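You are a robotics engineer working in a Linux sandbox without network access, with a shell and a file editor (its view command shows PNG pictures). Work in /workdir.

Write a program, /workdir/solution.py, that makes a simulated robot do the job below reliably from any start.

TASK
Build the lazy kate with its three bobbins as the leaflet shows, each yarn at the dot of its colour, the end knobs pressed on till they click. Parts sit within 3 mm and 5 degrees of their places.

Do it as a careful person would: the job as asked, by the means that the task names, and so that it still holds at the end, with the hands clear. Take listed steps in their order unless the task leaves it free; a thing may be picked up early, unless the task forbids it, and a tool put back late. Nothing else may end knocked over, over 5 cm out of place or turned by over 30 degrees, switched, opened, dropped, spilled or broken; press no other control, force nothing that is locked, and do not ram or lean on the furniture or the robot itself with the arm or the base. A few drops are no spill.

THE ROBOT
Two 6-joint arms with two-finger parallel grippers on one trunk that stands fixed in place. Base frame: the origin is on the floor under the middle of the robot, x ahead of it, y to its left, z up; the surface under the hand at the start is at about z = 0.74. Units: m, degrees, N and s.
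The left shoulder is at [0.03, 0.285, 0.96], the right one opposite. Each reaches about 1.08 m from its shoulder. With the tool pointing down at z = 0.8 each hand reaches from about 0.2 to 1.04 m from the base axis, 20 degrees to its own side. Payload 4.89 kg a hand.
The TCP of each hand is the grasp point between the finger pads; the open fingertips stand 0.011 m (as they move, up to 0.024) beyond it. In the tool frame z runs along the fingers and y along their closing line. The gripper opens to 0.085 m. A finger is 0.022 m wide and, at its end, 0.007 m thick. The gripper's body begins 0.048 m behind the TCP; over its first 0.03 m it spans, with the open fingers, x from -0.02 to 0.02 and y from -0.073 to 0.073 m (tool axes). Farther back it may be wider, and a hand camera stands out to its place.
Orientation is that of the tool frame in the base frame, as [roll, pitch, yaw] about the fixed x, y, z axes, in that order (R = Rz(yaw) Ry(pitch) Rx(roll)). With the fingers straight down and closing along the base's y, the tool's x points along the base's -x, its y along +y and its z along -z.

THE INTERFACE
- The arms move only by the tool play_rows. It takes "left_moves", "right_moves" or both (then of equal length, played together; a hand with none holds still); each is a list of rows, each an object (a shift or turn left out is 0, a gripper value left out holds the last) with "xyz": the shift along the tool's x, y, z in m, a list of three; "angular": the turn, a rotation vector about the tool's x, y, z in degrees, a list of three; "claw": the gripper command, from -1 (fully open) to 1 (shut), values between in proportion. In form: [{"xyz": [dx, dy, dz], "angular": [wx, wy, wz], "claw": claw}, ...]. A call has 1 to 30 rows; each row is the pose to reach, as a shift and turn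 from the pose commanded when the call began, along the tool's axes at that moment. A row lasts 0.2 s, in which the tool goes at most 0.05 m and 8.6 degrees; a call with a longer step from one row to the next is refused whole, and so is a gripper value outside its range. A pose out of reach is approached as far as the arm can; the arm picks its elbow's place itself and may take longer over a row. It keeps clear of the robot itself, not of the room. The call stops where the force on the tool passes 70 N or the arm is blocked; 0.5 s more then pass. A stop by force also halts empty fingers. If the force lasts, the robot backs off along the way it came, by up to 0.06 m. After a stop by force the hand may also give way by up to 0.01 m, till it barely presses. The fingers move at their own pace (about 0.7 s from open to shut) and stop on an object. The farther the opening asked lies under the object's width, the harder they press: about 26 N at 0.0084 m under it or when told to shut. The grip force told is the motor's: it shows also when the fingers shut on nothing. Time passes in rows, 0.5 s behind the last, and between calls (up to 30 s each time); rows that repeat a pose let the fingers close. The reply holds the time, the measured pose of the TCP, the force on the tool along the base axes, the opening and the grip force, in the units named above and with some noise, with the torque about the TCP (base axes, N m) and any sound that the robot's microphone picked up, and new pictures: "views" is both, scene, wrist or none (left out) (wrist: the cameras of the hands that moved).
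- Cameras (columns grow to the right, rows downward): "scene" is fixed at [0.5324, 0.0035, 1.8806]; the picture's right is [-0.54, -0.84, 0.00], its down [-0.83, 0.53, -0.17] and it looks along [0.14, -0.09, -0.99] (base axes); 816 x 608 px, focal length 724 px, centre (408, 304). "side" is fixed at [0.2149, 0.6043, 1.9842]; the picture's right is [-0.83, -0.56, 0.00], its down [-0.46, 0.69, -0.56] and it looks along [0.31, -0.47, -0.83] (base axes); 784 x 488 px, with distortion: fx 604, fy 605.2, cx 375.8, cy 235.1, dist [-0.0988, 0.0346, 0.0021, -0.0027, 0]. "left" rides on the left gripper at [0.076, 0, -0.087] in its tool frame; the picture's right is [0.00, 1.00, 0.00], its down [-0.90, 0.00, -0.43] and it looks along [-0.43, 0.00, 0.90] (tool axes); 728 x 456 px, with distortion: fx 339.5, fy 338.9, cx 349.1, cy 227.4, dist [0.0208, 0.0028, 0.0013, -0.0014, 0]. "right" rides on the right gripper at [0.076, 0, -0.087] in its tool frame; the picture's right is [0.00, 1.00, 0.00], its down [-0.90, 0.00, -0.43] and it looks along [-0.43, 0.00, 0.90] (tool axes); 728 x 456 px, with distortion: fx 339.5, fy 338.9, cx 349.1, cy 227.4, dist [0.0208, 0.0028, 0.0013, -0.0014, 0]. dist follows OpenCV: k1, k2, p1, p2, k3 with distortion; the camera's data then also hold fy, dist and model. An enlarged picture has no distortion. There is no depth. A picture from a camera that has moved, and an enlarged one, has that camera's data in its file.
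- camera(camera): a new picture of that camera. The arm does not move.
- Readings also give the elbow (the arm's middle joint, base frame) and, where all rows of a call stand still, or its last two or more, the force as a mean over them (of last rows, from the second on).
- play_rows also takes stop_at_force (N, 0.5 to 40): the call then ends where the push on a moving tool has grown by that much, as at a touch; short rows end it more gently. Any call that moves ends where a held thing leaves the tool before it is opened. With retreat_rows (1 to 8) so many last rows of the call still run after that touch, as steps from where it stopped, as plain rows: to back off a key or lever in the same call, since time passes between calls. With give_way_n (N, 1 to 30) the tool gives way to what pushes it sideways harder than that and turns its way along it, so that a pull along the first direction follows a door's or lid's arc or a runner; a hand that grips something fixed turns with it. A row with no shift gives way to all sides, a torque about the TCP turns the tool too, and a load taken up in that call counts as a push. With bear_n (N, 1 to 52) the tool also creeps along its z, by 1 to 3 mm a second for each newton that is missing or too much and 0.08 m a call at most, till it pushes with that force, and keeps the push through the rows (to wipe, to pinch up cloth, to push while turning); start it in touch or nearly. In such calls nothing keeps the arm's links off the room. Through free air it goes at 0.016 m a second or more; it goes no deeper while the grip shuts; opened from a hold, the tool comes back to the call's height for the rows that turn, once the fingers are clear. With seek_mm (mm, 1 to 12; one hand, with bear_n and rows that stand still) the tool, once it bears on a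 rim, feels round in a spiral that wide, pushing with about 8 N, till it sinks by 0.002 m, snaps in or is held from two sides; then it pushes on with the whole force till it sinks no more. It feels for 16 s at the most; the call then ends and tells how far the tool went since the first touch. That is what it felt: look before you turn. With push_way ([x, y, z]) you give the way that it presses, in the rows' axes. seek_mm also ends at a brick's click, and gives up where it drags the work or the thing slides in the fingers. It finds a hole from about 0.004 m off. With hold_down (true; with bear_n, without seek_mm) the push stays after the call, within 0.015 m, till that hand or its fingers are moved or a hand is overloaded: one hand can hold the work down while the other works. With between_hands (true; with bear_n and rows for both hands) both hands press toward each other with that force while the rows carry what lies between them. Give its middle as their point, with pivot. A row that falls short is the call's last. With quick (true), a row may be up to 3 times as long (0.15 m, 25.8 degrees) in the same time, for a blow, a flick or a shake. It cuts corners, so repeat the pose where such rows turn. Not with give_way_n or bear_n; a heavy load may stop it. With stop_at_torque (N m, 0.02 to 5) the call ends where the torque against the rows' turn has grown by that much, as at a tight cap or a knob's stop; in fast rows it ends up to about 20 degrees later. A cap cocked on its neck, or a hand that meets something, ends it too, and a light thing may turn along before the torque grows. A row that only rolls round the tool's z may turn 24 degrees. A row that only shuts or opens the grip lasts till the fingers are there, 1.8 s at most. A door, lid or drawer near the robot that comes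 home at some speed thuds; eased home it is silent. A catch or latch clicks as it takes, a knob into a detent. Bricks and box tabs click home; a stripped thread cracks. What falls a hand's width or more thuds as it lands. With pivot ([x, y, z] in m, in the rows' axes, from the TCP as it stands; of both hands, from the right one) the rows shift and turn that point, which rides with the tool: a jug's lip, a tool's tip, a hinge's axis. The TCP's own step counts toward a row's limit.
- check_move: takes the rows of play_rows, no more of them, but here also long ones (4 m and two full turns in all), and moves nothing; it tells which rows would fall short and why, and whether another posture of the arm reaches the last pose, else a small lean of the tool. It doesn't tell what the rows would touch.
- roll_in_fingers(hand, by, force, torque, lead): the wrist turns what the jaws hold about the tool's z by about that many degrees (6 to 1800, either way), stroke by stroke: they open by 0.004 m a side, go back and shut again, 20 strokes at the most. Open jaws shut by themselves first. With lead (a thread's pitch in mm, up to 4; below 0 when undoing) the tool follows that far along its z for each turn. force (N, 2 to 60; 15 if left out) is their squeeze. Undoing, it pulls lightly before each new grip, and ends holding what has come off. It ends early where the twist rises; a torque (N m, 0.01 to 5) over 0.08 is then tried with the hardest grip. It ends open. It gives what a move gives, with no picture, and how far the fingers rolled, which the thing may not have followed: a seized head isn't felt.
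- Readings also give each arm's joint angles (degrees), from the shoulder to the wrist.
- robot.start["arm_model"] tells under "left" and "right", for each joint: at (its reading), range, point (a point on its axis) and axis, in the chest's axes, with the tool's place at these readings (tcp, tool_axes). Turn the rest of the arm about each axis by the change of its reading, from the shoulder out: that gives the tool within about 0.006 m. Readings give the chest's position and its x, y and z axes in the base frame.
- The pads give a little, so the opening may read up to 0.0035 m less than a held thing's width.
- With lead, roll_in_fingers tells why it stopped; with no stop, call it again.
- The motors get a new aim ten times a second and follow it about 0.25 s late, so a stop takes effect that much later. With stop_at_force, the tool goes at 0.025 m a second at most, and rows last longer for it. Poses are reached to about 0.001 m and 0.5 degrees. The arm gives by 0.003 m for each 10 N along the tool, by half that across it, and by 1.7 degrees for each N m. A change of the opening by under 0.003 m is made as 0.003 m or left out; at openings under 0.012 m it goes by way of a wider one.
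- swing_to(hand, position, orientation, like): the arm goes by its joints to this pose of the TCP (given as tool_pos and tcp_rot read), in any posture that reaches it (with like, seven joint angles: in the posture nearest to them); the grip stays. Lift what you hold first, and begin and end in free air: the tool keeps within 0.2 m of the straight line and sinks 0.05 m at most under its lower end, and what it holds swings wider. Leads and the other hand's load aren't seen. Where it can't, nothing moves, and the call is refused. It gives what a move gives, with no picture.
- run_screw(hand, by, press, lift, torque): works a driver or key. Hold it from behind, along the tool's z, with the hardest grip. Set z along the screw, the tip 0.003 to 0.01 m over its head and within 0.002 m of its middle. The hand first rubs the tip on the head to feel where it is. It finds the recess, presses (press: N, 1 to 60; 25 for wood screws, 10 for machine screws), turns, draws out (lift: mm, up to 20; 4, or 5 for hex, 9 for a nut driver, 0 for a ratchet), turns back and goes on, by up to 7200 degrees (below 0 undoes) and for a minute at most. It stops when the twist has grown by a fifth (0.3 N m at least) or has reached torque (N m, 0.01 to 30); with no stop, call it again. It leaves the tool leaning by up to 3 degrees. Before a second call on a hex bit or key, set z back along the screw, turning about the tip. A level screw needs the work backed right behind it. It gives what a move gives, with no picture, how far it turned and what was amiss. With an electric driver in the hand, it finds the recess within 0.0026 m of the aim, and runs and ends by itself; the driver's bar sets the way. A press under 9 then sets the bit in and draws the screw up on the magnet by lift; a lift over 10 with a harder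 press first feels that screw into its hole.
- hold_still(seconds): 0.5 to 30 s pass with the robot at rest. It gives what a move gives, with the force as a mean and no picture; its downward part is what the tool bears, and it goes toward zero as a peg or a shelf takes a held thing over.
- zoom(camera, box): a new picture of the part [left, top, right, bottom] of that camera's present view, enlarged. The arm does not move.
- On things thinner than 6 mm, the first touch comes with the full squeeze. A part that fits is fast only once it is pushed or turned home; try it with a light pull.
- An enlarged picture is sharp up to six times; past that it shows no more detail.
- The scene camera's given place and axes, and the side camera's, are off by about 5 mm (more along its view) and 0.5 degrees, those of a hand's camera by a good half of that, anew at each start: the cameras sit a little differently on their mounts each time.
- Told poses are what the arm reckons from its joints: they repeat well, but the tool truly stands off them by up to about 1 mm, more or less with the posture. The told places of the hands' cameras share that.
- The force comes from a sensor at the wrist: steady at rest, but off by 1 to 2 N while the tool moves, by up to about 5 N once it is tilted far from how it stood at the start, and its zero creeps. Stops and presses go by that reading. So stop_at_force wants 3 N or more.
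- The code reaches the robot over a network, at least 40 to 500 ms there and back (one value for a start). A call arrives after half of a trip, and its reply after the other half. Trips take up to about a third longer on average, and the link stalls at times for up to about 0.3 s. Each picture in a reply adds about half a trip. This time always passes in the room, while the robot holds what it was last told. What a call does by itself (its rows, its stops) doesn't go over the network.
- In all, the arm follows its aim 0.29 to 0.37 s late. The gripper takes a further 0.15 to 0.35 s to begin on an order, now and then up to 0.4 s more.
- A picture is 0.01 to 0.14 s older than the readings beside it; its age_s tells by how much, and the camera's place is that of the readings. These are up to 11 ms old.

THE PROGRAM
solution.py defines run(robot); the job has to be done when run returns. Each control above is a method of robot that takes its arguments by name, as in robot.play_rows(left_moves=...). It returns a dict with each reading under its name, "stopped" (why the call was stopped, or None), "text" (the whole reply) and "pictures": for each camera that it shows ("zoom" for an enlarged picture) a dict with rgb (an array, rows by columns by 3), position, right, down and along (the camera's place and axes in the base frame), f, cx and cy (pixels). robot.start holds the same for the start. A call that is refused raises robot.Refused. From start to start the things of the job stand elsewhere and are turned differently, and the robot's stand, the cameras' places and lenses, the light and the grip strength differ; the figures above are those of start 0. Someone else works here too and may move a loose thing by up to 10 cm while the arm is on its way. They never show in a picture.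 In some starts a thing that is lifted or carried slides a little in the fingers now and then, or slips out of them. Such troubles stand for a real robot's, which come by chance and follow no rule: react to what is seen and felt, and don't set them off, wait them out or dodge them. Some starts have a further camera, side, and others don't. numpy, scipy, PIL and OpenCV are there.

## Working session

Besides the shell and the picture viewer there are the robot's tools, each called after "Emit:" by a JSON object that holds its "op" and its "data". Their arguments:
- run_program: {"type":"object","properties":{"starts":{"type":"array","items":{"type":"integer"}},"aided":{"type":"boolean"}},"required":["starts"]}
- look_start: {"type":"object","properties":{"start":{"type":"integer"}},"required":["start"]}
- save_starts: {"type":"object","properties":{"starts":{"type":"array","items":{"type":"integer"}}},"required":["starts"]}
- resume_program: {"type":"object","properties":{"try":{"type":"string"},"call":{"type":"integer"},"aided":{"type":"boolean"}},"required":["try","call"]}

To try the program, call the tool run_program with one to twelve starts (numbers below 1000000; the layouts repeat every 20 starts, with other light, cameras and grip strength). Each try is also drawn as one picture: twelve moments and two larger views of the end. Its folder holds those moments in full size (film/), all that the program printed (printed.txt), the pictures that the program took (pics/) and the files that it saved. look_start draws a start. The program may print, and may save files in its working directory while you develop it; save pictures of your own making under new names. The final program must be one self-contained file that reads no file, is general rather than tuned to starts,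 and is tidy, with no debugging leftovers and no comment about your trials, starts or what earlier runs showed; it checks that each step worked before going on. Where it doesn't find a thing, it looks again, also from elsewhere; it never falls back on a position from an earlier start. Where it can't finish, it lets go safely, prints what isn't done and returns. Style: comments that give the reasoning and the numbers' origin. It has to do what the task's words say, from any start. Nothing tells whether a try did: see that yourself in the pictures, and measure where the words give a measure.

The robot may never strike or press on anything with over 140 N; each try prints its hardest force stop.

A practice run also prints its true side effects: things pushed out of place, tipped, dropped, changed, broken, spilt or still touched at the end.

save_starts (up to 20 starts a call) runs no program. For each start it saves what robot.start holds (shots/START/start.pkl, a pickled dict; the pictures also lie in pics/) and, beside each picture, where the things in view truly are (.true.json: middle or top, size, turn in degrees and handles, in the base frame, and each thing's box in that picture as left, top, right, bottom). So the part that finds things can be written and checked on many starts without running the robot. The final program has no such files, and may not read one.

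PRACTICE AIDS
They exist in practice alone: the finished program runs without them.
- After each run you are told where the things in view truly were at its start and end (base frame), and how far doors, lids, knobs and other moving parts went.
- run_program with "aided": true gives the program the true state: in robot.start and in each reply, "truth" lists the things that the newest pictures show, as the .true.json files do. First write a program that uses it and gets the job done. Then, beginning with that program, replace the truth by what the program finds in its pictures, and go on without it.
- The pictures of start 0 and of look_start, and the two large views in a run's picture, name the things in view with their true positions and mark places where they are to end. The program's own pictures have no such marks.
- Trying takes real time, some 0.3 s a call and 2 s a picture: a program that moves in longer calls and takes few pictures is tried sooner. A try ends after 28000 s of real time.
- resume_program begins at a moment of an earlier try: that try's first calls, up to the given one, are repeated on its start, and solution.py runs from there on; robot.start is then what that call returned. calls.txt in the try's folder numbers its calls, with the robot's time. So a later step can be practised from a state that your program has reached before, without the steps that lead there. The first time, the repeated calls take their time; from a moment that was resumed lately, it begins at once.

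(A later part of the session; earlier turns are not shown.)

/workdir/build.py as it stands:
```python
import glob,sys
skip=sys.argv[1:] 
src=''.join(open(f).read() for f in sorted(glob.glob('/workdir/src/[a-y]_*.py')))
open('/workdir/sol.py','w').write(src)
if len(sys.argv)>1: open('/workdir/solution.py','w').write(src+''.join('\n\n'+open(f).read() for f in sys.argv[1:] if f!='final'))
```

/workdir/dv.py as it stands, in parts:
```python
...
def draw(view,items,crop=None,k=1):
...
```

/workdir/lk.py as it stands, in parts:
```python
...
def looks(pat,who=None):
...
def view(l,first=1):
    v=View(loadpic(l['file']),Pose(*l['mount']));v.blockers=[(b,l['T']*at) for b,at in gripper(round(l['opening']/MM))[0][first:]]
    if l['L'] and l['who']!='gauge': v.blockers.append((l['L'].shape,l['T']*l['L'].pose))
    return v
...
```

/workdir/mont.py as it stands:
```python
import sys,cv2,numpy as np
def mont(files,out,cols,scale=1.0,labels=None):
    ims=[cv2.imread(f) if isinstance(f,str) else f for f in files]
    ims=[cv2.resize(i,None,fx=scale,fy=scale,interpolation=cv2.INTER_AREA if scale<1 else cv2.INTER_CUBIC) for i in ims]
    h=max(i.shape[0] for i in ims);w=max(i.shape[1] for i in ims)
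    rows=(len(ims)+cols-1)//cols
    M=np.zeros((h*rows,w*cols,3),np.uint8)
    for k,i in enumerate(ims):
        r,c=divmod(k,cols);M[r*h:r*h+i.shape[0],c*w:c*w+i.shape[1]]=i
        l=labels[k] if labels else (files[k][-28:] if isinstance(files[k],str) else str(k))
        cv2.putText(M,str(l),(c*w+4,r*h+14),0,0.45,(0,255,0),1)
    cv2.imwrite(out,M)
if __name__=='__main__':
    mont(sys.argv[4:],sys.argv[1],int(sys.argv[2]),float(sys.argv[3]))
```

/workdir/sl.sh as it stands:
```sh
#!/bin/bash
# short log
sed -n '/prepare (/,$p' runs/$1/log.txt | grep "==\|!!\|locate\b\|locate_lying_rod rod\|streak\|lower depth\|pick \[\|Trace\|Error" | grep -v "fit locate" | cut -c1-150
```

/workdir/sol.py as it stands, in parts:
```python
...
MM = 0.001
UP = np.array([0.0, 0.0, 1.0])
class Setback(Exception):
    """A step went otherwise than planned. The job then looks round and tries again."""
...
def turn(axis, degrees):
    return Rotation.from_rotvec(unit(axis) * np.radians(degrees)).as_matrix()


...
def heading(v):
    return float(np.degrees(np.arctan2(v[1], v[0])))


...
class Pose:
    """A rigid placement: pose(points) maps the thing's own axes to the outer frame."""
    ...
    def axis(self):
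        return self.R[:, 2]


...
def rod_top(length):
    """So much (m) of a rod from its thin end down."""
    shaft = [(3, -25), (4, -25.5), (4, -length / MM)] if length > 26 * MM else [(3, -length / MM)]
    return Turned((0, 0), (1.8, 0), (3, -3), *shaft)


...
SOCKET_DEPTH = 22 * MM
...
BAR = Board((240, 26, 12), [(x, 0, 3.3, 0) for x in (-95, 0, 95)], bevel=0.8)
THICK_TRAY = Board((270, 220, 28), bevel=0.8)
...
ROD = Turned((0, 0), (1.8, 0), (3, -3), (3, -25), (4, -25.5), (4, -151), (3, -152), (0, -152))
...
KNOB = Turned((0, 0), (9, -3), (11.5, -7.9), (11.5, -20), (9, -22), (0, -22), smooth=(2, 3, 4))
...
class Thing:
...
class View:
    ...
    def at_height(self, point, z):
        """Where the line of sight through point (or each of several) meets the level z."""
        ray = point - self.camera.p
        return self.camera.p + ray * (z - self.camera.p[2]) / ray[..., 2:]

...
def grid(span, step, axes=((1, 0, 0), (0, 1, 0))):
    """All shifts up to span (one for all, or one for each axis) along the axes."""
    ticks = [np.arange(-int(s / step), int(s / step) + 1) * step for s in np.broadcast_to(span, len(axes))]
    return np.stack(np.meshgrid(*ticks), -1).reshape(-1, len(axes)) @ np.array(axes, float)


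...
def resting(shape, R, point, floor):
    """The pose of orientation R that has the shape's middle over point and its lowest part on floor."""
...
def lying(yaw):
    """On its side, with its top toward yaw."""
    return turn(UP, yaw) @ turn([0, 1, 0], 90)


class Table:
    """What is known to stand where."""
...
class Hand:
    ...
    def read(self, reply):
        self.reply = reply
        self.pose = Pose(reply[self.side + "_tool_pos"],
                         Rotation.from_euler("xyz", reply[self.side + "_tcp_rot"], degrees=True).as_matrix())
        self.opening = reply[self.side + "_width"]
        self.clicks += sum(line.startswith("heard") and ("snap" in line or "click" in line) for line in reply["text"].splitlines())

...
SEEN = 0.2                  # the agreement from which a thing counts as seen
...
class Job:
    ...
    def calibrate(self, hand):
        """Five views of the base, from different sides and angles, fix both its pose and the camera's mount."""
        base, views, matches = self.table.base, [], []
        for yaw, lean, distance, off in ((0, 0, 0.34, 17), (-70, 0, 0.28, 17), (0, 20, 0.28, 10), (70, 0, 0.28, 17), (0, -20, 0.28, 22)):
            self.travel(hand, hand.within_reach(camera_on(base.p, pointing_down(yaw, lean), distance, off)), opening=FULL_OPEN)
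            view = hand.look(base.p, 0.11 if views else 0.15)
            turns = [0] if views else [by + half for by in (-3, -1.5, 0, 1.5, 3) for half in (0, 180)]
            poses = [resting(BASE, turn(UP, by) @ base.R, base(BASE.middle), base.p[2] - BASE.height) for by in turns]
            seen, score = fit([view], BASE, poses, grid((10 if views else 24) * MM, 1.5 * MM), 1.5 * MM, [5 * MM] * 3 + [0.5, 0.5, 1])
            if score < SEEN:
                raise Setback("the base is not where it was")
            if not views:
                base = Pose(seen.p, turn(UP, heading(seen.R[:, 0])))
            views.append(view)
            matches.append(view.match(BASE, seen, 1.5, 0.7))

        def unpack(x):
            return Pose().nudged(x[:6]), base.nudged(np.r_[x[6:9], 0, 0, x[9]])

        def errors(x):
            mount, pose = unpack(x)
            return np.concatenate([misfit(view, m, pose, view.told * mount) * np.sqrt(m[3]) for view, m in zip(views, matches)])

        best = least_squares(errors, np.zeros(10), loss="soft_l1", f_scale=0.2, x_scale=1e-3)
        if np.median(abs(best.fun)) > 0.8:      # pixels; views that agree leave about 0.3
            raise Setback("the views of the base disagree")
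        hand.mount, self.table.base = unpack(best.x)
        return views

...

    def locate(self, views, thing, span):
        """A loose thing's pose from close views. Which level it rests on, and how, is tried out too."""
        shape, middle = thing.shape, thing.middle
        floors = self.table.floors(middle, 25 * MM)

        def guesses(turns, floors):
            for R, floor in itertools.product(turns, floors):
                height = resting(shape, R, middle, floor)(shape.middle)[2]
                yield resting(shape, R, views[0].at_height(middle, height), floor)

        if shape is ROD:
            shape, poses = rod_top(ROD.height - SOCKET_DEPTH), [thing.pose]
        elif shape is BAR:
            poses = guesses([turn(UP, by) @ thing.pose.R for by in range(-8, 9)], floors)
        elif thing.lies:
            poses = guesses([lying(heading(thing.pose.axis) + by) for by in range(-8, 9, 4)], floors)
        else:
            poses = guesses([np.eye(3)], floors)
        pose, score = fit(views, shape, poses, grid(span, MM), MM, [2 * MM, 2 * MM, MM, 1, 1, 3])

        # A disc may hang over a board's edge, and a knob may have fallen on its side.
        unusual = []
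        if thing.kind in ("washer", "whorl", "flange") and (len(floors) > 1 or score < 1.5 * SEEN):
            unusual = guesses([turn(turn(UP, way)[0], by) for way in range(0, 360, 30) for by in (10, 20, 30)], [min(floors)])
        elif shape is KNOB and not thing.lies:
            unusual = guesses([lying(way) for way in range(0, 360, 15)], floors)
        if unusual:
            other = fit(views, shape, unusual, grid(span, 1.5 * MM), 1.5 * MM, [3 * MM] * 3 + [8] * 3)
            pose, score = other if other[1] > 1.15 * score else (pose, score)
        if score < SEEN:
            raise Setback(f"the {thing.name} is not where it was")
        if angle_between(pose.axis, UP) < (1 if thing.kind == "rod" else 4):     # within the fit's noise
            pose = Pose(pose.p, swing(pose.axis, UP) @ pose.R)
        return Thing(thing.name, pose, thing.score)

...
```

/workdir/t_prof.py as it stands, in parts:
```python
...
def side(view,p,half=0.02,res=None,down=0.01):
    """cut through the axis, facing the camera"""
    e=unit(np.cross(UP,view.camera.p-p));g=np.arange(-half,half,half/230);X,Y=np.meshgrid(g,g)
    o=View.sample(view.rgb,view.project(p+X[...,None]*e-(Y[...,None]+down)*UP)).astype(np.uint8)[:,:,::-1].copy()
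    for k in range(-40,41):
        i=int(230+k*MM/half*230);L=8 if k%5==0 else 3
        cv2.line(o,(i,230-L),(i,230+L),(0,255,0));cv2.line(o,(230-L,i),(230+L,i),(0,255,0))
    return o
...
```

Emit:
{"op": "resume_program", "data": {"try": "013_start140", "call": 120}}

```text
start 140: the program ran to its end; ended at 861 s after 302 calls; force stops 0; side effects: none; picture: runs/021_start140/film.png
truly, at the start (base frame, m): lazy kate base middle [0.648, -0.033, 0.756], turned -127.0 degrees; steel rod middle [0.648, 0.243, 0.822], turned -98.0 degrees; brake washer middle [0.67, 0.291, 0.772], turned -98.0 degrees; grooved whorl middle [0.617, -0.29, 0.759], turned -87.0 degrees; wound core middle [0.796, -0.368, 0.787], turned -87.0 degrees; bobbin flange middle [0.693, -0.262, 0.757], turned -12.0 degrees; steel rod middle [0.703, 0.235, 0.822], turned -98.0 degrees; brake washer middle [0.74, 0.281, 0.772], turned -98.0 degrees; grooved whorl middle [0.622, -0.377, 0.759], turned -87.0 degrees; wound core middle [0.863, -0.439, 0.775], turned 108.0 degrees; bobbin flange middle [0.712, -0.358, 0.757], turned 138.0 degrees; steel rod middle [0.757, 0.227, 0.822], turned -98.0 degrees; brake washer middle [0.809, 0.271, 0.772], turned -98.0 degrees; grooved whorl middle [0.626, -0.464, 0.759], turned -87.0 degrees; wound core middle [0.769, -0.256, 0.787], turned -138.0 degrees; bobbin flange middle [0.702, -0.475, 0.757], turned -77.0 degrees
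truly, at the end (base frame, m): lazy kate base middle [0.648, -0.033, 0.756], turned -127.0 degrees; steel rod middle [0.644, 0.24, 0.822], turned -105.0 degrees; brake washer middle [0.67, 0.291, 0.772], turned -98.0 degrees; grooved whorl middle [0.617, -0.29, 0.759], turned -87.0 degrees; wound core middle [0.796, -0.368, 0.787], turned -87.0 degrees; bobbin flange middle [0.693, -0.262, 0.757], turned -12.0 degrees; steel rod middle [0.71, 0.039, 0.827], turned -97.0 degrees; brake washer middle [0.74, 0.281, 0.772], turned -98.0 degrees; grooved whorl middle [0.622, -0.377, 0.759], turned -87.0 degrees; wound core middle [0.863, -0.439, 0.775], turned 108.0 degrees; bobbin flange middle [0.712, -0.358, 0.757], turned 138.0 degrees; steel rod middle [0.593, 0.202, 0.744], turned -91.0 degrees; brake washer middle [0.809, 0.271, 0.772], turned -98.0 degrees; grooved whorl middle [0.626, -0.464, 0.759], turned -87.0 degrees; wound core middle [0.769, -0.256, 0.787], turned -138.0 degrees; bobbin flange middle [0.702, -0.475, 0.757], turned -77.0 degrees
Setback: the rod is not where it was
Setback: the rod is not where it was
Setback: the rod is not where it was
Setback: the rod is not where it was
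Setback: the rod is not where it was
FAILED rod 1
Setback: the rod is not where it was
Setback: the rod is not where it was
Setback: the rod is not where it was
Setback: the rod is not where it was
FAILED rod 2
Setback: there is no room for the hand over the bar
Setback: there is no room for the hand over the bar
Setback: there is no room for the hand over the bar
Setback: there is no room for the hand over the bar
FAILED bar 1
Setback: there is no room for the hand over the knob
Setback: there is no room for the hand over the knob
Setback: a rod's tip is not where it should be
Setback: a rod's tip is not where it should be
FAILED knob 1
Setback: a rod's tip is not where it should be
Setback: a rod's tip is not where it should be
Setback: a rod's tip is not where it should be
Setback: a rod's tip is not where it should be
FAILED knob 2
Not done: the whole build
```

Emit:
{"op": "resume_program", "data": {"try": "013_start142", "call": 120}}

```text
start 142: the program ran to its end; ended at 721 s after 302 calls; force stops 1, the hardest at 70 N; side effects: kate knob on the floor; picture: runs/022_start142/film.png
truly, at the start (base frame, m): lazy kate base middle [0.662, -0.046, 0.756], turned 170.0 degrees; steel rod middle [0.62, 0.207, 0.822], turned -92.0 degrees; brake washer middle [0.636, 0.258, 0.772], turned -92.0 degrees; grooved whorl middle [0.619, -0.282, 0.759], turned -87.0 degrees; wound core middle [0.791, -0.336, 0.787], turned 74.0 degrees; bobbin flange middle [0.723, -0.248, 0.757], turned -75.0 degrees; steel rod middle [0.675, 0.206, 0.822], turned -92.0 degrees; brake washer middle [0.706, 0.256, 0.772], turned -92.0 degrees; grooved whorl middle [0.623, -0.369, 0.759], turned -87.0 degrees; wound core middle [0.827, -0.473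, 0.787], turned -133.0 degrees; bobbin flange middle [0.71, -0.365, 0.757], turned -87.0 degrees; steel rod middle [0.729, 0.204, 0.822], turned -92.0 degrees; brake washer middle [0.776, 0.254, 0.772], turned -92.0 degrees; grooved whorl middle [0.594, -0.461, 0.759], turned 125.0 degrees; wound core middle [0.792, -0.274, 0.787], turned -87.0 degrees; bobbin flange middle [0.719, -0.475, 0.757], turned 153.0 degrees
truly, at the end (base frame, m): lazy kate base middle [0.662, -0.046, 0.756], turned 170.0 degrees; steel rod middle [0.754, -0.068, 0.827], turned 169.0 degrees; brake washer middle [0.636, 0.258, 0.772], turned -92.0 degrees; grooved whorl middle [0.619, -0.282, 0.759], turned -87.0 degrees; wound core middle [0.791, -0.336, 0.787], turned 74.0 degrees; bobbin flange middle [0.723, -0.248, 0.757], turned -75.0 degrees; steel rod middle [0.675, 0.206, 0.822], turned -91.0 degrees; brake washer middle [0.706, 0.256, 0.772], turned -92.0 degrees; grooved whorl middle [0.623, -0.369, 0.759], turned -87.0 degrees; wound core middle [0.827, -0.473, 0.787], turned -133.0 degrees; bobbin flange middle [0.71, -0.365, 0.757], turned -87.0 degrees; steel rod middle [0.657, 0.187, 0.772], turned 94.0 degrees; brake washer middle [0.776, 0.254, 0.772], turned -92.0 degrees; grooved whorl middle [0.594, -0.461, 0.759], turned 125.0 degrees; wound core middle [0.792, -0.274, 0.787], turned -87.0 degrees; bobbin flange middle [0.719, -0.475, 0.757], turned 153.0 degrees
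Setback: there is no room for the fingers at the rod
Setback: there is no room for the fingers at the rod
Setback: the rod is not where it was
Setback: the rod is not where it was
FAILED rod 1
Setback: no rod is to be seen
Setback: the rod is not where it was
Setback: there is no room for the fingers at the rod
Setback: the rod is not where it was
FAILED rod 2
Setback: the bar is not where it was
Setback: there is no room for the hand over the bar
Setback: there is no room for the hand over the bar
Setback: the bar is not where it was
FAILED bar 1
Setback: the left arm did not arrive: stopped in row 4 (left hand): the force on the tool passed its limit at 70 N (the readings are from after the stop); the commanded pose is now the measured one
Setback: a rod's tip is not where it should be
Setback: a rod's tip is not where it should be
Setback: a rod's tip is not where it should be
FAILED knob 1
Setback: a rod's tip is not where it should be
Setback: a rod's tip is not where it should be
Setback: a rod's tip is not where it should be
Setback: a rod's tip is not where it should be
FAILED knob 2
Not done: the whole build
```

```bash
cd /workdir && ./sl.sh 021_start140 | head -60; grep "look_round\|prepare (" runs/021_start140/log.txt | grep -o "| rod.*leaf" | head -4
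```

```text
== add ['rod', 0]
    streak [[0.6218, 0.1993, 0.7439], [0.5179, 0.2029, 0.7439]] [ 1.29 -0.59]
    streak [[0.6578, 0.1985, 0.7439], [0.5179, 0.2046, 0.7439]] [ 2.26 -0.58]
!! locate_lying_rod the rod is not where it was
!! pick the rod is not where it was
!! add the rod is not where it was
== add ['rod', 0]
    streak [[0.6742, -0.0038, 0.7439], [0.5565, 0.1202, 0.7439]] [-0.41  2.31]
    streak [[0.6902, 0.0142, 0.7439], [0.5571, 0.1201, 0.7439]] [0.23 0.83]
    locate_lying_rod rod [0.6111 0.0707 0.7652] axis [ 0.71 -0.65  0.28]
   l 298.4 pick [0.6111 0.0707 0.7867] e [-0.4  0.3 -0.1] [ 0.1 -0.1 -0. ] F [-0.3, -0.7, 1.6] w 0.0196 {'stop_at_force': 8} 
   l 300.2 pick [0.6109 0.0708 0.7867] e [-0.2  0.2 -0.3] [ 0.1  0.  -0. ] F [-0.2, -0.6, 1.8] w 0.008 {'opening': 0} 
    pick [-73.5  -0.   -0.2] [-55.   0.]
== hand_over [0]
    lower depth 21.9 of 38.0 off [-0.7  0. ]
== add ['rod', 1]
    streak [[0.6218, 0.1995, 0.7439], [0.5179, 0.2041, 0.7439]] [ 1.33 -0.65]
    streak [[0.6578, 0.199, 0.7439], [0.5179, 0.2039, 0.7439]] [ 2.08 -0.6 ]
!! locate_lying_rod the rod is not where it was
!! pick the rod is not where it was
!! add the rod is not where it was
== add ['rod', 1]
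!! locate the rod is not where it was
!! pick the rod is not where it was
!! add the rod is not where it was
== add ['rod', 1]
    streak [[0.6218, 0.1993, 0.7439], [0.5179, 0.2029, 0.7439]] [ 1.35 -0.5 ]
    streak [[0.6588, 0.1984, 0.7439], [0.5179, 0.2046, 0.7439]] [ 2.22 -0.65]
!! locate_lying_rod the rod is not where it was
!! pick the rod is not where it was
!! add the rod is not where it was
== add ['rod', 1]
    locate rod [0.6561 0.2302 0.822 ] axis [ 0. -0.  1.]
!! locate the rod is not where it was
!! pick the rod is not where it was
!! add the rod is not where it was
== add ['rod', 2]
    streak [[0.5176, 0.2046, 0.7439], [0.6535, 0.1987, 0.7439]] [-0.76  2.17]
    streak [[0.5166, 0.2042, 0.7439], [0.6215, 0.1996, 0.7439]] [-0.56  1.19]
!! locate_lying_rod the rod is not where it was
!! pick the rod is not where it was
!! add the rod is not where it was
== add ['rod', 2]
!! locate the rod is not where it was
!! pick the rod is not where it was
!! add the rod is not where it was
== add ['rod', 2]
!! locate the rod is not where it was
!! pick the rod is not where it was
!! add the rod is not where it was
== add ['rod', 2]
!! locate the rod is not where it was
!! pick the rod is not where it was
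!! add the rod is not where it was
== add ['bar', 1]
    locate bar [0.7475 0.4025 0.7738] axis [-0.  0.  1.]
!! pick there is no room for the hand over the bar
!! add there is no room for the hand over the bar
== add ['bar', 1]
    locate bar [0.7463 0.3943 0.7738] axis [ 0. -0.  1.]
| rod [0.758 0.225 0.822] 0.08 | rod [0.704 0.233 0.822] 0.08 | rod [0.649 0.242 0.822] 0.15 | rod [0.711 0.384 0.822] -0.03 | rod [0.765 0.376 0.822] -0.01 | rod [0.819 0.368 0.822] -0.04 | rod [0.591 0.202 0.744] 0.53 L | rod [0.624 0.064 0.744] 0.45 L | leaf
| rod [0.758 0.225 0.822] 0.09 | rod [0.703 0.233 0.822] 0.08 | rod [0.649 0.242 0.822] 0.16 | rod [0.711 0.384 0.822] -0.02 | rod [0.765 0.376 0.822] -0.02 | rod [0.819 0.368 0.822] -0.04 | rod [0.591 0.202 0.744] 0.53 L | rod [0.624 0.064 0.744] 0.45 L | leaf
| rod [0.712 0.039 0.827] 1.00 | thick tray [0.734 0.305 0.754] 0.39 | thin tray [ 0.707 -0.374  0.746] 0.35 | washer [0.81  0.27  0.772] 0.59 | washer [0.672 0.29  0.772] 0.59 | washer [0.741 0.28  0.772] 0.59 | whorl [ 0.625 -0.466  0.759] 0.45 | whorl [ 0.621 -0.379  0.759] 0.45 | whorl [ 0.617 -0.291  0.759] 0.40 | flange [ 0.692 -0.263  0.757] 0.62 | flange [ 0.711 -0.36   0.757] 0.61 | flange [ 0.7   -0.477  0.757] 0.59 | bar [0.747 0.394 0.774] 0.50 | knob [0.63  0.287 0.779] 0.57 | knob [0.709 0.166 0.751] 0.49 | knob [0.764 0.176 0.751] 0.41 | red core [ 0.795 -0.369  0.787] 0.63 | yellow core [ 0.862 -0.441  0.775] 0.54 | blue core [ 0.769 -0.257  0.787] 0.54 | rod [0.758 0.225 0.822] 0.08 | rod [0.704 0.233 0.822] 0.09 | rod [0.649 0.242 0.822] 0.15 | rod [0.711 0.384 0.822] -0.02 | rod [0.765 0.376 0.822] -0.03 | rod [0.819 0.368 0.822] -0.04 | rod [0.591 0.202 0.744] 0.53 L | leaf
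| rod [0.711 0.039 0.827] 1.00 | thick tray [0.734 0.305 0.754] 0.39 | thin tray [ 0.707 -0.374  0.746] 0.35 | washer [0.81  0.27  0.772] 0.59 | washer [0.741 0.28  0.772] 0.59 | washer [0.672 0.29  0.772] 0.58 | whorl [ 0.625 -0.466  0.759] 0.45 | whorl [ 0.621 -0.379  0.759] 0.44 | whorl [ 0.617 -0.291  0.759] 0.40 | flange [ 0.692 -0.263  0.757] 0.62 | flange [ 0.711 -0.36   0.757] 0.61 | flange [ 0.7   -0.477  0.757] 0.59 | bar [0.747 0.394 0.774] 0.51 | knob [0.63  0.287 0.779] 0.57 | knob [0.709 0.166 0.751] 0.49 | knob [0.764 0.176 0.751] 0.41 | red core [ 0.795 -0.369  0.787] 0.64 | yellow core [ 0.862 -0.441  0.775] 0.55 | blue core [ 0.769 -0.257  0.787] 0.54 | rod [0.758 0.225 0.822] 0.09 | rod [0.704 0.234 0.822] 0.09 | rod [0.649 0.242 0.822] 0.15 | rod [0.711 0.384 0.822] -0.03 | rod [0.765 0.376 0.822] -0.02 | rod [0.819 0.368 0.822] -0.04 | rod [0.591 0.202 0.744] 0.53 L | leaf
```

```bash
cd /workdir && ./sl.sh 022_start142 | head -70; grep -B12 "passed its limit" runs/022_start142/log.txt | cut -c1-200 | head -30;  grep "look_round\|prepare (" runs/022_start142/log.txt | grep -o "| rod.*leaf" | head -8
```

```text
== add ['rod', 0]
    streak [[0.7201, -0.1055, 0.7752], [0.7134, 0.0484, 0.7752]] [-1.    1.44]
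    streak [[0.7206, -0.1045, 0.7752], [0.7138, 0.0494, 0.7752]] [-0.91  0.7 ]
    locate_lying_rod rod [ 0.717  -0.0283  0.7752] axis [ 0.04 -1.   -0.  ]
   l 241.2 pick [ 0.717  -0.0283  0.7967] e [ 0.1 -0.7  0.2] [-0.2 -0.   0.1] F [-0.1, -0.2, 0.6] w 0.0199 {'stop_at_force': 8} 
   l 242.8 pick [ 0.717  -0.0286  0.7968] e [-0.  -0.4  0.2] [-0.1 -0.   0. ] F [-0.1, -0.4, 1.0] w 0.0077 {'opening': 0} 
    pick [75.2  0.  22. ] [57.3  0. ]
== hand_over [0]
    lower depth -2.1 of 38.0 off [-0.1 -0.2]
    lower depth 21.7 of 38.0 off [-0.5 -0.3]
== add ['rod', 1]
    streak [[0.5803, 0.1888, 0.7712], [0.7327, 0.2021, 0.7712]] [-0.03  1.12]
    streak [[0.5813, 0.1884, 0.7712], [0.7337, 0.2017, 0.7712]] [-0.96  0.26]
    locate_lying_rod rod [0.6567 0.1953 0.7722] axis [-1.   -0.09  0.  ]
!! pick there is no room for the fingers at the rod
!! add there is no room for the fingers at the rod
== add ['rod', 1]
    streak [[0.5813, 0.1889, 0.7712], [0.7327, 0.2021, 0.7712]] [-0.03  1.21]
    streak [[0.5813, 0.1884, 0.7712], [0.7337, 0.2017, 0.7712]] [-0.86  0.3 ]
    locate_lying_rod rod [0.6569 0.1953 0.7722] axis [-1.   -0.09 -0.  ]
!! pick there is no room for the fingers at the rod
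!! add there is no room for the fingers at the rod
== add ['rod', 1]
!! locate the rod is not where it was
!! pick the rod is not where it was
!! add the rod is not where it was
== add ['rod', 1]
!! locate the rod is not where it was
!! pick the rod is not where it was
!! add the rod is not where it was
== add ['rod', 2]
!! pick no rod is to be seen
!! add no rod is to be seen
== add ['rod', 2]
!! locate the rod is not where it was
!! pick the rod is not where it was
!! add the rod is not where it was
== add ['rod', 2]
    streak [[0.5803, 0.1888, 0.7712], [0.7327, 0.2021, 0.7712]] [0.05 1.57]
    streak [[0.5813, 0.1884, 0.7712], [0.7337, 0.2017, 0.7712]] [-1.06  0.22]
    locate_lying_rod rod [0.6567 0.1953 0.7722] axis [-1.   -0.09  0.  ]
!! pick there is no room for the fingers at the rod
!! add there is no room for the fingers at the rod
== add ['rod', 2]
    locate rod [0.651  0.3606 0.8212] axis [ 0.   -0.02  1.  ]
!! locate the rod is not where it was
!! pick the rod is not where it was
!! add the rod is not where it was
== add ['bar', 1]
!! locate the bar is not where it was
!! pick the bar is not where it was
!! add the bar is not where it was
== add ['bar', 1]
    locate bar [0.7001 0.3693 0.773 ] axis [ 0. -0.  1.]
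!! pick there is no room for the hand over the bar
!! add there is no room for the hand over the bar
== add ['bar', 1]
    locate bar [0.6999 0.3692 0.773 ] axis [ 0. -0.  1.]
!! pick there is no room for the hand over the bar
!! add there is no room for the hand over the bar
== add ['bar', 1]
!! locate the bar is not where it was
!! pick the bar is not where it was
!! add the bar is not where it was
== add ['knob', 0]
    locate knob [0.6087 0.3166 0.7786] axis [ 0. -0.  1.]
    locate knob [0.6087 0.3163 0.7787] axis [0. 0. 1.]
   l 545.2 pick [0.6087 0.3163 0.7954] e [ 0.3  0.2 -0.3] [0.  0.2 0. ] F [0.1, 0.2, 0.5] w 0.0348 {'stop_at_force': 8} 
   l 546.9 pick [0.6088 0.3164 0.7953] e [ 0.1  0.2 -0.2] [-0.  -0.4 -0. ] F [0.3, 0.6, 0.4] w 0.0228 {'opening': 0} 
    pick [ 0.3 -0.   5.4] [-0.3  0. ]
    options left yaw -90 lean 45 rating 0.0 gap 12.7
   l 577.3 fly [0.7    0.3001 0.8076] e [ 0.4 -0.1  0.1] [0.  0.  0.1] F [-0.5, 1.2, 0.5] w 0.0221 {'opening': None} 
   l 579.5 put_down [0.7    0.3001 0.7846] e [ 0.5 -0.   9.3] [0.  0.  0.1] F [-0.5, 0.3, 1.5] w 0.0221 {'stop_at_force': 4} ["stopped in row 8 (left hand): the force on the tool changed by as much as
   l 582.4 release [0.7005 0.3001 0.9529] e [-0.3 -0.1  0.4] [0. 0. 0.] F [-0.4, 0.9, -0.1] w 0.0353 {'opening': np.float64(0.035)} 
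    options left yaw -90 lean 45 rating 0.0 gap 12.7
    options right yaw -90 lean 45 rating 0.0 gap 12.7
    options left yaw -90 lean 45 rating 0.0 gap 12.7
   l 584.5 fly [0.7    0.2854 0.9529] e [-0.4  0.5 -0.1] [ 0.  -0.2 -0.1] F [-1.1, 1.7, -0.1] w 0.0353 {'opening': np.float64(0.035)} 
    look pick call 220
    fit locate 0.44 [0.7017 0.287  0.7787] d [ 1.7 -2.  -0. ] lean [  0.2 -57.3] n5 0.1s
    locate knob [0.7017 0.298  0.7788] axis [ 0. -1. -0.]
    options left yaw -90 lean 45 rating 0.0 gap 12.1
   l 586.2 hover_over [0.7017 0.2835 0.8262] e [ 0.8  0.5 10.8] [-0.1  0.4 -0.1] F [-1.3, 0.4, 0.0] w 0.0353  ['stops so far: 1, the hardest at 70 N', 'stopped in row 4 (left hand): the force on the t
!! pick the left arm did not arrive: stopped in row 4 (left hand): the force on the tool passed its limit at 70 N (the readings are from after the stop); the commanded pose is now the measured one
!! add the left arm did not arrive: stopped in row 4 (left hand): the force on the tool passed its limit at 70 N (the readings are from after the stop); the commanded pose is now the measured one
| rod [0.663 0.355 0.821] -0.07 | rod [0.718 0.354 0.821] -0.04 | rod [0.773 0.352 0.821] -0.02 | rod [0.729 0.203 0.821] 0.05 | rod [0.674 0.205 0.821] 0.14 | rod [0.619 0.206 0.821] 0.13 | rod [ 0.717 -0.027  0.775] 0.53 L | rod [0.655 0.197 0.771] 0.34 L | leaf
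| rod [ 0.756 -0.069  0.826] 1.00 | thick tray [0.696 0.279 0.753] 0.45 | thin tray [ 0.71  -0.365  0.745] 0.30 | washer [0.776 0.254 0.772] 0.60 | washer [0.706 0.256 0.772] 0.60 | washer [0.636 0.258 0.772] 0.56 | whorl [ 0.62  -0.283  0.758] 0.43 | whorl [ 0.624 -0.369  0.758] 0.42 | whorl [ 0.595 -0.461  0.758] 0.40 | flange [ 0.724 -0.248  0.756] 0.59 | flange [ 0.711 -0.365  0.756] 0.57 | flange [ 0.72  -0.475  0.756] 0.55 | bar [0.699 0.371 0.773] 0.45 | knob [0.608 0.318 0.778] 0.56 | knob [0.801 0.082 0.75 ] 0.46 | knob [1.107 0.246 0.75 ] 0.18 | red core [ 0.793 -0.335  0.786] 0.56 | yellow core [ 0.828 -0.473  0.786] 0.53 | blue core [ 0.794 -0.274  0.786] 0.53 | rod [0.663 0.355 0.821] -0.10 | rod [0.718 0.353 0.821] -0.06 | rod [0.773 0.352 0.821] -0.03 | rod [0.729 0.203 0.821] 0.06 | rod [0.674 0.205 0.821] 0.14 | rod [0.619 0.206 0.821] 0.12 | rod [0.655 0.197 0.771] 0.34 L | leaf
| rod [ 0.756 -0.068  0.826] 1.00 | thick tray [0.696 0.279 0.753] 0.45 | thin tray [ 0.71  -0.365  0.745] 0.31 | washer [0.776 0.254 0.772] 0.60 | washer [0.706 0.256 0.772] 0.60 | washer [0.636 0.258 0.772] 0.56 | whorl [ 0.62  -0.283  0.758] 0.43 | whorl [ 0.624 -0.369  0.758] 0.41 | whorl [ 0.595 -0.461  0.758] 0.41 | flange [ 0.724 -0.248  0.756] 0.59 | flange [ 0.711 -0.365  0.756] 0.57 | flange [ 0.72  -0.475  0.756] 0.55 | bar [0.699 0.371 0.773] 0.45 | knob [0.608 0.318 0.778] 0.56 | knob [0.801 0.082 0.75 ] 0.46 | knob [1.107 0.246 0.75 ] 0.18 | red core [ 0.793 -0.335  0.786] 0.56 | yellow core [ 0.828 -0.473  0.786] 0.53 | blue core [ 0.794 -0.274  0.786] 0.53 | rod [0.663 0.355 0.821] -0.08 | rod [0.718 0.353 0.821] -0.05 | rod [0.773 0.352 0.821] -0.03 | rod [0.729 0.203 0.821] 0.05 | rod [0.674 0.205 0.821] 0.13 | rod [0.619 0.206 0.821] 0.11 | rod [0.655 0.197 0.771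] 0.33 L | leaf
| rod [ 0.756 -0.068  0.826] 1.00 | thick tray [0.697 0.28  0.753] 0.40 | knob [0.608 0.317 0.778] 0.57 | rod [0.663 0.355 0.821] -0.00 | bar [0.745 0.385 0.745] 0.13 | washer [0.636 0.258 0.772] 0.60 | washer [0.706 0.256 0.772] 0.35 | whorl [ 0.621 -0.282  0.758] 0.42 | whorl [ 0.625 -0.369  0.758] 0.35 | whorl [ 0.597 -0.462  0.758] 0.28 | flange [ 0.72  -0.479  0.744] 0.63 | yellow core [ 0.832 -0.478  0.774] 0.53 | washer [0.776 0.254 0.772] 0.61 | washer [0.706 0.256 0.772] 0.43 | flange [ 0.724 -0.253  0.744] 0.52 | flange [ 0.711 -0.374  0.744] 0.49 | knob [0.802 0.083 0.75 ] 0.40 | red core [ 0.796 -0.345  0.774] 0.43 | yellow core [ 0.838 -0.496  0.76 ] 0.17 L | blue core [ 0.797 -0.281  0.774] 0.47 | leaf
| rod [ 0.756 -0.068  0.826] 1.00 | thick tray [0.696 0.279 0.753] 0.46 | thin tray [ 0.71  -0.365  0.745] 0.30 | washer [0.706 0.256 0.772] 0.60 | washer [0.776 0.254 0.772] 0.60 | washer [0.636 0.258 0.772] 0.57 | whorl [ 0.62  -0.283  0.758] 0.43 | whorl [ 0.624 -0.369  0.758] 0.42 | whorl [ 0.595 -0.461  0.758] 0.40 | flange [ 0.724 -0.248  0.756] 0.59 | flange [ 0.711 -0.365  0.756] 0.57 | flange [ 0.72  -0.475  0.756] 0.54 | bar [0.699 0.371 0.773] 0.45 | knob [0.608 0.318 0.778] 0.56 | knob [0.801 0.082 0.75 ] 0.46 | knob [1.107 0.246 0.75 ] 0.18 | red core [ 0.793 -0.335  0.786] 0.56 | yellow core [ 0.828 -0.473  0.786] 0.52 | blue core [ 0.794 -0.274  0.786] 0.53 | rod [0.663 0.355 0.821] -0.08 | rod [0.718 0.353 0.821] -0.05 | rod [0.773 0.352 0.821] -0.03 | rod [0.729 0.203 0.821] 0.06 | rod [0.674 0.205 0.821] 0.15 | rod [0.619 0.206 0.821] 0.13 | rod [0.655 0.197 0.771] 0.34 L | leaf
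| rod [ 0.756 -0.068  0.826] 1.00 | thick tray [0.696 0.279 0.753] 0.45 | thin tray [ 0.71  -0.365  0.745] 0.31 | washer [0.776 0.254 0.772] 0.61 | washer [0.706 0.256 0.772] 0.60 | washer [0.636 0.258 0.772] 0.56 | whorl [ 0.62  -0.283  0.758] 0.43 | whorl [ 0.624 -0.369  0.758] 0.42 | whorl [ 0.595 -0.461  0.758] 0.41 | flange [ 0.724 -0.248  0.756] 0.59 | flange [ 0.711 -0.365  0.756] 0.57 | flange [ 0.72  -0.475  0.756] 0.55 | bar [0.699 0.371 0.773] 0.45 | knob [0.608 0.318 0.778] 0.56 | knob [0.801 0.082 0.75 ] 0.46 | knob [1.107 0.246 0.75 ] 0.18 | red core [ 0.793 -0.335  0.786] 0.56 | yellow core [ 0.828 -0.473  0.786] 0.53 | blue core [ 0.794 -0.274  0.786] 0.53 | rod [0.663 0.355 0.821] -0.08 | rod [0.718 0.353 0.821] -0.04 | rod [0.773 0.352 0.821] -0.02 | rod [0.729 0.203 0.821] 0.06 | rod [0.674 0.205 0.821] 0.14 | rod [0.619 0.206 0.821] 0.12 | rod [0.655 0.197 0.771] 0.34 L | leaf
| rod [ 0.756 -0.068  0.826] 1.00 | thick tray [0.696 0.28  0.753] 0.40 | knob [0.608 0.317 0.778] 0.55 | rod [0.663 0.355 0.821] -0.01 | bar [0.745 0.385 0.745] 0.14 | washer [0.636 0.258 0.772] 0.60 | washer [0.706 0.256 0.772] 0.34 | whorl [ 0.62  -0.283  0.758] 0.40 | whorl [ 0.625 -0.37   0.758] 0.37 | whorl [ 0.597 -0.462  0.758] 0.27 | flange [ 0.72  -0.479  0.744] 0.62 | knob [ 1.047 -0.189  0.75 ] 0.10 | yellow core [ 0.832 -0.478  0.774] 0.50 | washer [0.777 0.254 0.772] 0.62 | washer [0.707 0.256 0.772] 0.43 | flange [ 0.725 -0.253  0.744] 0.52 | flange [ 0.711 -0.374  0.744] 0.48 | knob [0.802 0.082 0.75 ] 0.40 | red core [ 0.796 -0.346  0.774] 0.43 | yellow core [ 0.837 -0.493  0.76 ] 0.16 L | blue core [ 0.797 -0.281  0.774] 0.45 | leaf
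| rod [ 0.756 -0.068  0.826] 1.00 | thick tray [0.696 0.279 0.753] 0.45 | thin tray [ 0.71  -0.365  0.745] 0.31 | washer [0.776 0.254 0.772] 0.60 | washer [0.706 0.256 0.772] 0.59 | washer [0.636 0.258 0.772] 0.56 | whorl [ 0.62  -0.283  0.758] 0.43 | whorl [ 0.624 -0.369  0.758] 0.41 | whorl [ 0.595 -0.461  0.758] 0.40 | flange [ 0.724 -0.248  0.756] 0.59 | flange [ 0.711 -0.365  0.756] 0.57 | flange [ 0.72  -0.475  0.756] 0.55 | bar [0.699 0.371 0.773] 0.45 | knob [0.608 0.318 0.778] 0.56 | knob [0.801 0.082 0.75 ] 0.46 | knob [1.107 0.246 0.75 ] 0.18 | red core [ 0.793 -0.335  0.786] 0.55 | yellow core [ 0.828 -0.473  0.786] 0.52 | blue core [ 0.794 -0.274  0.786] 0.53 | rod [0.663 0.355 0.821] -0.08 | rod [0.718 0.353 0.821] -0.05 | rod [0.773 0.352 0.821] -0.03 | rod [0.729 0.203 0.821] 0.05 | rod [0.674 0.205 0.821] 0.14 | rod [0.619 0.206 0.821] 0.11 | rod [0.655 0.197 0.771] 0.34 L | leaf
```

```bash
cd /workdir && grep -B3 "!! locate the rod" runs/022_start142/log.txt runs/021_start140/log.txt -h | grep -v "^--\|!!" | cut -c1-130; echo; for f in runs/011_start*/log.txt; do grep "prepare (" $f | grep -o "rod \[[^]]*\] [-0-9.]*" | awk '{printf "%s ",$NF}'; echo -n " | "; grep "fit locate" $f | head -6 | awk '{printf "%s ",$3}'; echo; done
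```

```text
   l 323.2 fly [0.6743 0.2045 1.0431] e [-0.8 -0.4  0.8] [-0.1  0.  -0.1] F [-0.3, 0.4, -0.3] w 0.0197 {'opening': np.float64(0.02
    look pick call 79
    fit locate 0.19 [0.6736 0.1966 0.8973] d [-0.7 -7.9  0. ] lean [-0.1  0. ] n1 0.1s
   l 374.4 fly [0.6632 0.3547 1.0431] e [-0.2  0.4 -0.1] [0.  0.  0.4] F [-0.6, 0.5, 0.0] w 0.0197 {'opening': np.float64(0.02)} 
    look pick call 102
    fit locate 0.20 [0.6531 0.3588 0.8972] d [-10.    4.1  -0. ] lean [-0.1 -1.2] n1 0.1s
   l 383.4 fly [0.6194 0.2059 1.0431] e [ 0.  -0.  -0.5] [-0.1  0.1  0. ] F [-0.7, 0.7, 0.5] w 0.0197 {'opening': np.float64(0.02)
    look pick call 107
    fit locate 0.19 [0.6147 0.196  0.8973] d [-4.6 -9.9  0. ] lean [0.1 0.4] n1 0.1s
   l 457.3 hover_over [0.651  0.3596 0.9335] e [-0.3  0.7 -0.3] [-0.2 -0.1  0.1] F [0.0, -0.4, 0.6] w 0.0197  
    look pick call 145
    fit locate 0.13 [0.6469 0.3602 0.8973] d [-4.1  1.1  0. ] lean [ 0.6 -0.6] n1 0.1s
   l 360.4 fly [0.6491 0.2415 1.0438] e [-0.2 -0.5 -0.4] [ 0.2 -0.  -0.1] F [0.1, -0.1, 0.5] w 0.02 {'opening': np.float64(0.02)} 
    look pick call 69
    fit locate 0.18 [0.6571 0.237  0.898 ] d [ 7.9 -4.6  0. ] lean [-0.   0.2] n1 0.0s
   l 442.8 hover_over [0.6561 0.2302 0.9338] e [ 0.8  0.3 -0. ] [ 0.1 -0.2  0. ] F [0.0, -0.6, 1.4] w 0.02  
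    look pick call 106
    fit locate 0.03 [0.656  0.2302 0.8981] d [-0.  -0.1  0.2] lean [-0.2 -0.7] n1 0.1s
   l 460.6 fly [0.7035 0.2335 1.0438] e [ 0.5  0.2 -0.5] [ 0.   0.1 -0.1] F [0.1, 0.3, 1.2] w 0.02 {'opening': np.float64(0.02)} 
    look pick call 117
    fit locate 0.15 [0.7116 0.2295 0.898 ] d [ 8.  -4.   0.1] lean [ 0.6 -0.3] n1 0.0s
   l 481.1 fly [0.7579 0.2255 1.0438] e [ 0.6  0.5 -0.5] [ 0.   0.2 -0. ] F [0.1, 0.1, 1.5] w 0.02 {'opening': np.float64(0.02)} 
    look pick call 125
    fit locate 0.06 [0.756  0.2265 0.8979] d [-2.   1.1  0. ] lean [-0.1  0.2] n1 0.1s
   l 539.6 fly [0.7012 0.216  1.0438] e [0.4 0.5 0.6] [-0.   0.3  0. ] F [0.2, -0.3, 1.1] w 0.02 {'opening': np.float64(0.02)} 
    look pick call 148
    fit locate 0.18 [0.7071 0.2042 0.8979] d [  5.9 -11.8  -0. ] lean [0.2 0.9] n1 0.1s

0.38 0.39 0.35 0.03 0.03 0.04  | 0.48 0.40 0.46 0.44 0.54 0.46 
0.04 0.04 0.04 0.38 0.39 0.37  | 0.45 0.40 0.47 0.46 0.48 0.44 
0.39 0.41 0.39 0.04 0.05 0.05  | 0.46 0.46 0.48 0.46 0.56 0.44 
0.01 0.02 0.01 0.36 0.36 0.35  | 0.51 0.42 0.48 0.44 0.41 0.47 
0.36 0.37 0.37 -0.00 -0.02 -0.01  | 0.51 0.45 0.49 0.44 0.49 0.39 
0.42 0.40 0.39 0.03 0.02 0.04  | 0.51 0.48 0.50 0.45 0.58 0.47 
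0.43 0.47 0.45 -0.01 -0.02 0.01  | 0.49 0.45 0.52 0.47 0.47 0.45 
0.02 0.02 0.02 0.36 0.37 0.34  | 0.48 0.43 0.49 0.47 0.48 0.48 
0.34 0.31 0.34 -0.03 -0.05 -0.08  | 0.50 0.46 0.48 0.45 0.45 0.45 
-0.02 -0.02 -0.03 0.41 0.42 0.43  | 0.52 0.49 0.48 0.47 0.48 0.46 
0.22 0.15 0.12 0.38 0.39 0.38  | 0.52 0.47 0.55 0.50 0.50 0.49 
-0.11 -0.11 -0.09 0.31 0.30 0.30  | 0.48 0.45 0.51 0.46 0.51 0.48 
```

```bash
cd /workdir && python - <<'E'
def sub(f,a,b,n=1):
    s=open(f).read();assert s.count(a)>=1,(f,a);open(f,'w').write(s.replace(a,b,n))
f='src/f_job.py'
s=open(f).read()
i=s.index('    def locate(self');j=s.index('        if score < SEEN:\n            raise Setback(f"the {thing.name} is not where it was")')
s=s[:i]+'''    def locate(self, views, thing, span):
        """A loose thing's pose from close views. Which level it rests on, and how, is tried out too."""
        shape, floors = thing.shape, self.table.floors(thing.middle, 25 * MM)
        if thing.kind == "rod":
            shape, floors = rod_top(ROD.height - SOCKET_DEPTH), [self.table.level + THICK_TRAY.height]
        middle = thing.pose(shape.middle)

        def guesses(turns, floors):
            for R, floor in itertools.product(turns, floors):
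                height = resting(shape, R, middle, floor)(shape.middle)[2]
                yield resting(shape, R, views[0].at_height(middle, height), floor)

        if shape is BAR:
            turns = [turn(UP, by) @ thing.pose.R for by in range(-8, 9)]
        else:
            turns = [lying(heading(thing.pose.axis) + by) for by in range(-8, 9, 4)] if thing.lies else [np.eye(3)]
        pose, score = fit(views, shape, guesses(turns, floors), grid(span, MM), MM, [2 * MM, 2 * MM, MM, 1, 1, 3])

        # A disc may hang over a board's edge, a rod may lean in its socket, and a knob may have fallen on its side.
        unusual, ways = [], [turn(UP, way)[0] for way in range(0, 360, 30)]
        if thing.kind in ("washer", "whorl", "flange") and (len(floors) > 1 or score < 1.5 * SEEN):
            unusual = guesses([turn(way, by) for way in ways for by in (10, 20, 30)], [min(floors)])
        elif thing.kind == "rod":
            unusual = guesses([turn(way, by) for way in ways for by in (1.5, 3, 4.5)], floors)
        elif shape is KNOB and not thing.lies:
            unusual = guesses([lying(way) for way in range(0, 360, 15)], floors)
        if unusual:
            other = fit(views, shape, unusual, grid(span, 1.5 * MM), 1.5 * MM, [3 * MM] * 3 + [8] * 3)
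            pose, score = other if other[1] > 1.15 * score else (pose, score)
'''+s[j:]
open(f,'w').write(s)
E
python build.py; cat > t_a.py <<'E'
from lk import *
import sol
class J: pass
j=J();j.table=Table()
_f=sol.fit
def fit(*a):
    p,s=_f(*a);print(f'  {s:.2f}',np.degrees(p.axis[:2]).round(1),end='');return p,s
sol.fit=fit
for pat in ('020*','021*','022*','011_start11[23]'):
  prev=None
  for l in looks(pat,['pick']):
    T=l['T']
    if abs(l['opening']-0.02)>0.002 or T.p[2]<0.92 or abs(T.p[2]-0.954)<0.005: continue
    v=view(l)
    try:
        if T.p[2]>1: th=Thing('rod',Pose(np.r_[T.p[:2],0.898]));vs=[v];print('\n',l['run'],T.p[:2].round(3).tolist(),end='');th=Job.locate(j,vs,th,14*MM)
        else: print(' |',end='');th=Job.locate(j,vs+[v],th,4*MM)
        print(' ->',(th.middle[:2]*1000).round(0),end='')
    except Setback as e: print(' no',end='')
E
python t_a.py
```

```text
 143 [0.618, 0.208]  0.50 [-0.6  0.1]  0.48 [-2.6  0.1] -> [617. 208.] |  0.45 [0.1 0.1]  0.46 [-0.8  0.1] -> [617. 208.]
 143 [0.564, 0.208]  0.41 [-1.  -0.1]  0.52 [-3. -0.] -> [560. 208.] |  0.48 [-2.1 -0. ]  0.49 [-2.8 -0. ] -> [559. 208.]
 140 [0.649, 0.241]  0.18 [-0.2  0. ]  0.51 [-3.3 -2.3] -> [644. 239.]
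 140 [0.647, 0.223]  0.33 [-0.6 -1.8]  0.21 [-3.8 -1. ] -> [641. 239.] |  0.41 [-3.2 -2.2]  0.41 [-3.2 -2.2] -> [644. 239.]
 140 [0.704, 0.234]  0.15 [ 0.5 -0.3]  0.18 [2.1 4. ] no
 140 [0.758, 0.226]  0.06 [-0.2 -0. ]  0.08 [-2.  -3.9] no
 140 [0.702, 0.216]  0.18 [0.2 0.8]  0.17 [3.8 0.4] no
 142 [0.674, 0.204]  0.19 [-0.4 -0.1]  0.23 [-4.3  2.4] -> [671. 203.]
 142 [0.663, 0.355]  0.23 [ 0.  -1.3]  0.13 [-2.2  2. ] -> [674. 360.]
 142 [0.619, 0.206]  0.18 [-0.2  0.5]  0.25 [4.5 2.6] -> [612. 196.]
 142 [0.663, 0.355]  0.20 [ 0.1 -1.2]  0.12 [-3.5  2.2] -> [653. 361.] |  0.14 [ 0.2 -0.7]  0.14 [ 2.2 -0.7] no
 112 [0.612, 0.186]  0.48 [-0.3 -0. ]  0.46 [-2.6 -0.1] -> [613. 186.] |  0.40 [-0.3 -0.1]  0.39 [-1.  -0.1] -> [613. 186.]
 112 [0.668, 0.183]  0.46 [-0.2 -0. ]  0.45 [ 0.9 -0. ] -> [669. 182.] |  0.45 [-0.3 -0. ]  0.44 [-1.2 -0.1] -> [668. 182.]
 112 [0.558, 0.19]  0.54 [-0.4 -0. ]  0.54 [-0.4 -0. ] -> [559. 190.] |  0.46 [-0.3 -0. ]  0.46 [-1.2 -0. ] -> [559. 190.]
 113 [0.648, 0.162]  0.42 [0.1 0. ]  0.41 [0.5 0.1] -> [649. 161.] |  0.40 [0.2 0.1]  0.38 [-1.7 -0. ] -> [649. 161.]
 113 [0.703, 0.169]  0.47 [-0.3  0. ]  0.42 [-3.2 -0.1] -> [704. 167.] |  0.45 [-0.4  0. ]  0.46 [-0.3  0. ] -> [704. 167.]
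 113 [0.594, 0.156]  0.46 [0.1 0. ]  0.49 [-0.8  0. ] -> [595. 155.] |  0.44 [0.1 0.1]  0.44 [-1.9  0.1] -> [595. 156.]
```

```bash
cd /workdir && cat > t_a.py <<'E'
from lk import *
ims=[]
for pat in ('022*','011_start112'):
  for l in looks(pat,['pick']):
    T=l['T']
    if abs(l['opening']-0.02)>0.002 or T.p[2]<1: continue
    v=view(l);ims.append(draw(v,[(rod_top(0.13),Pose(np.r_[T.p[:2],0.898]))],60,1.5))
mont(ims,'v/a.png',7,1)
E
python t_a.py
```

```text
(no output)
```

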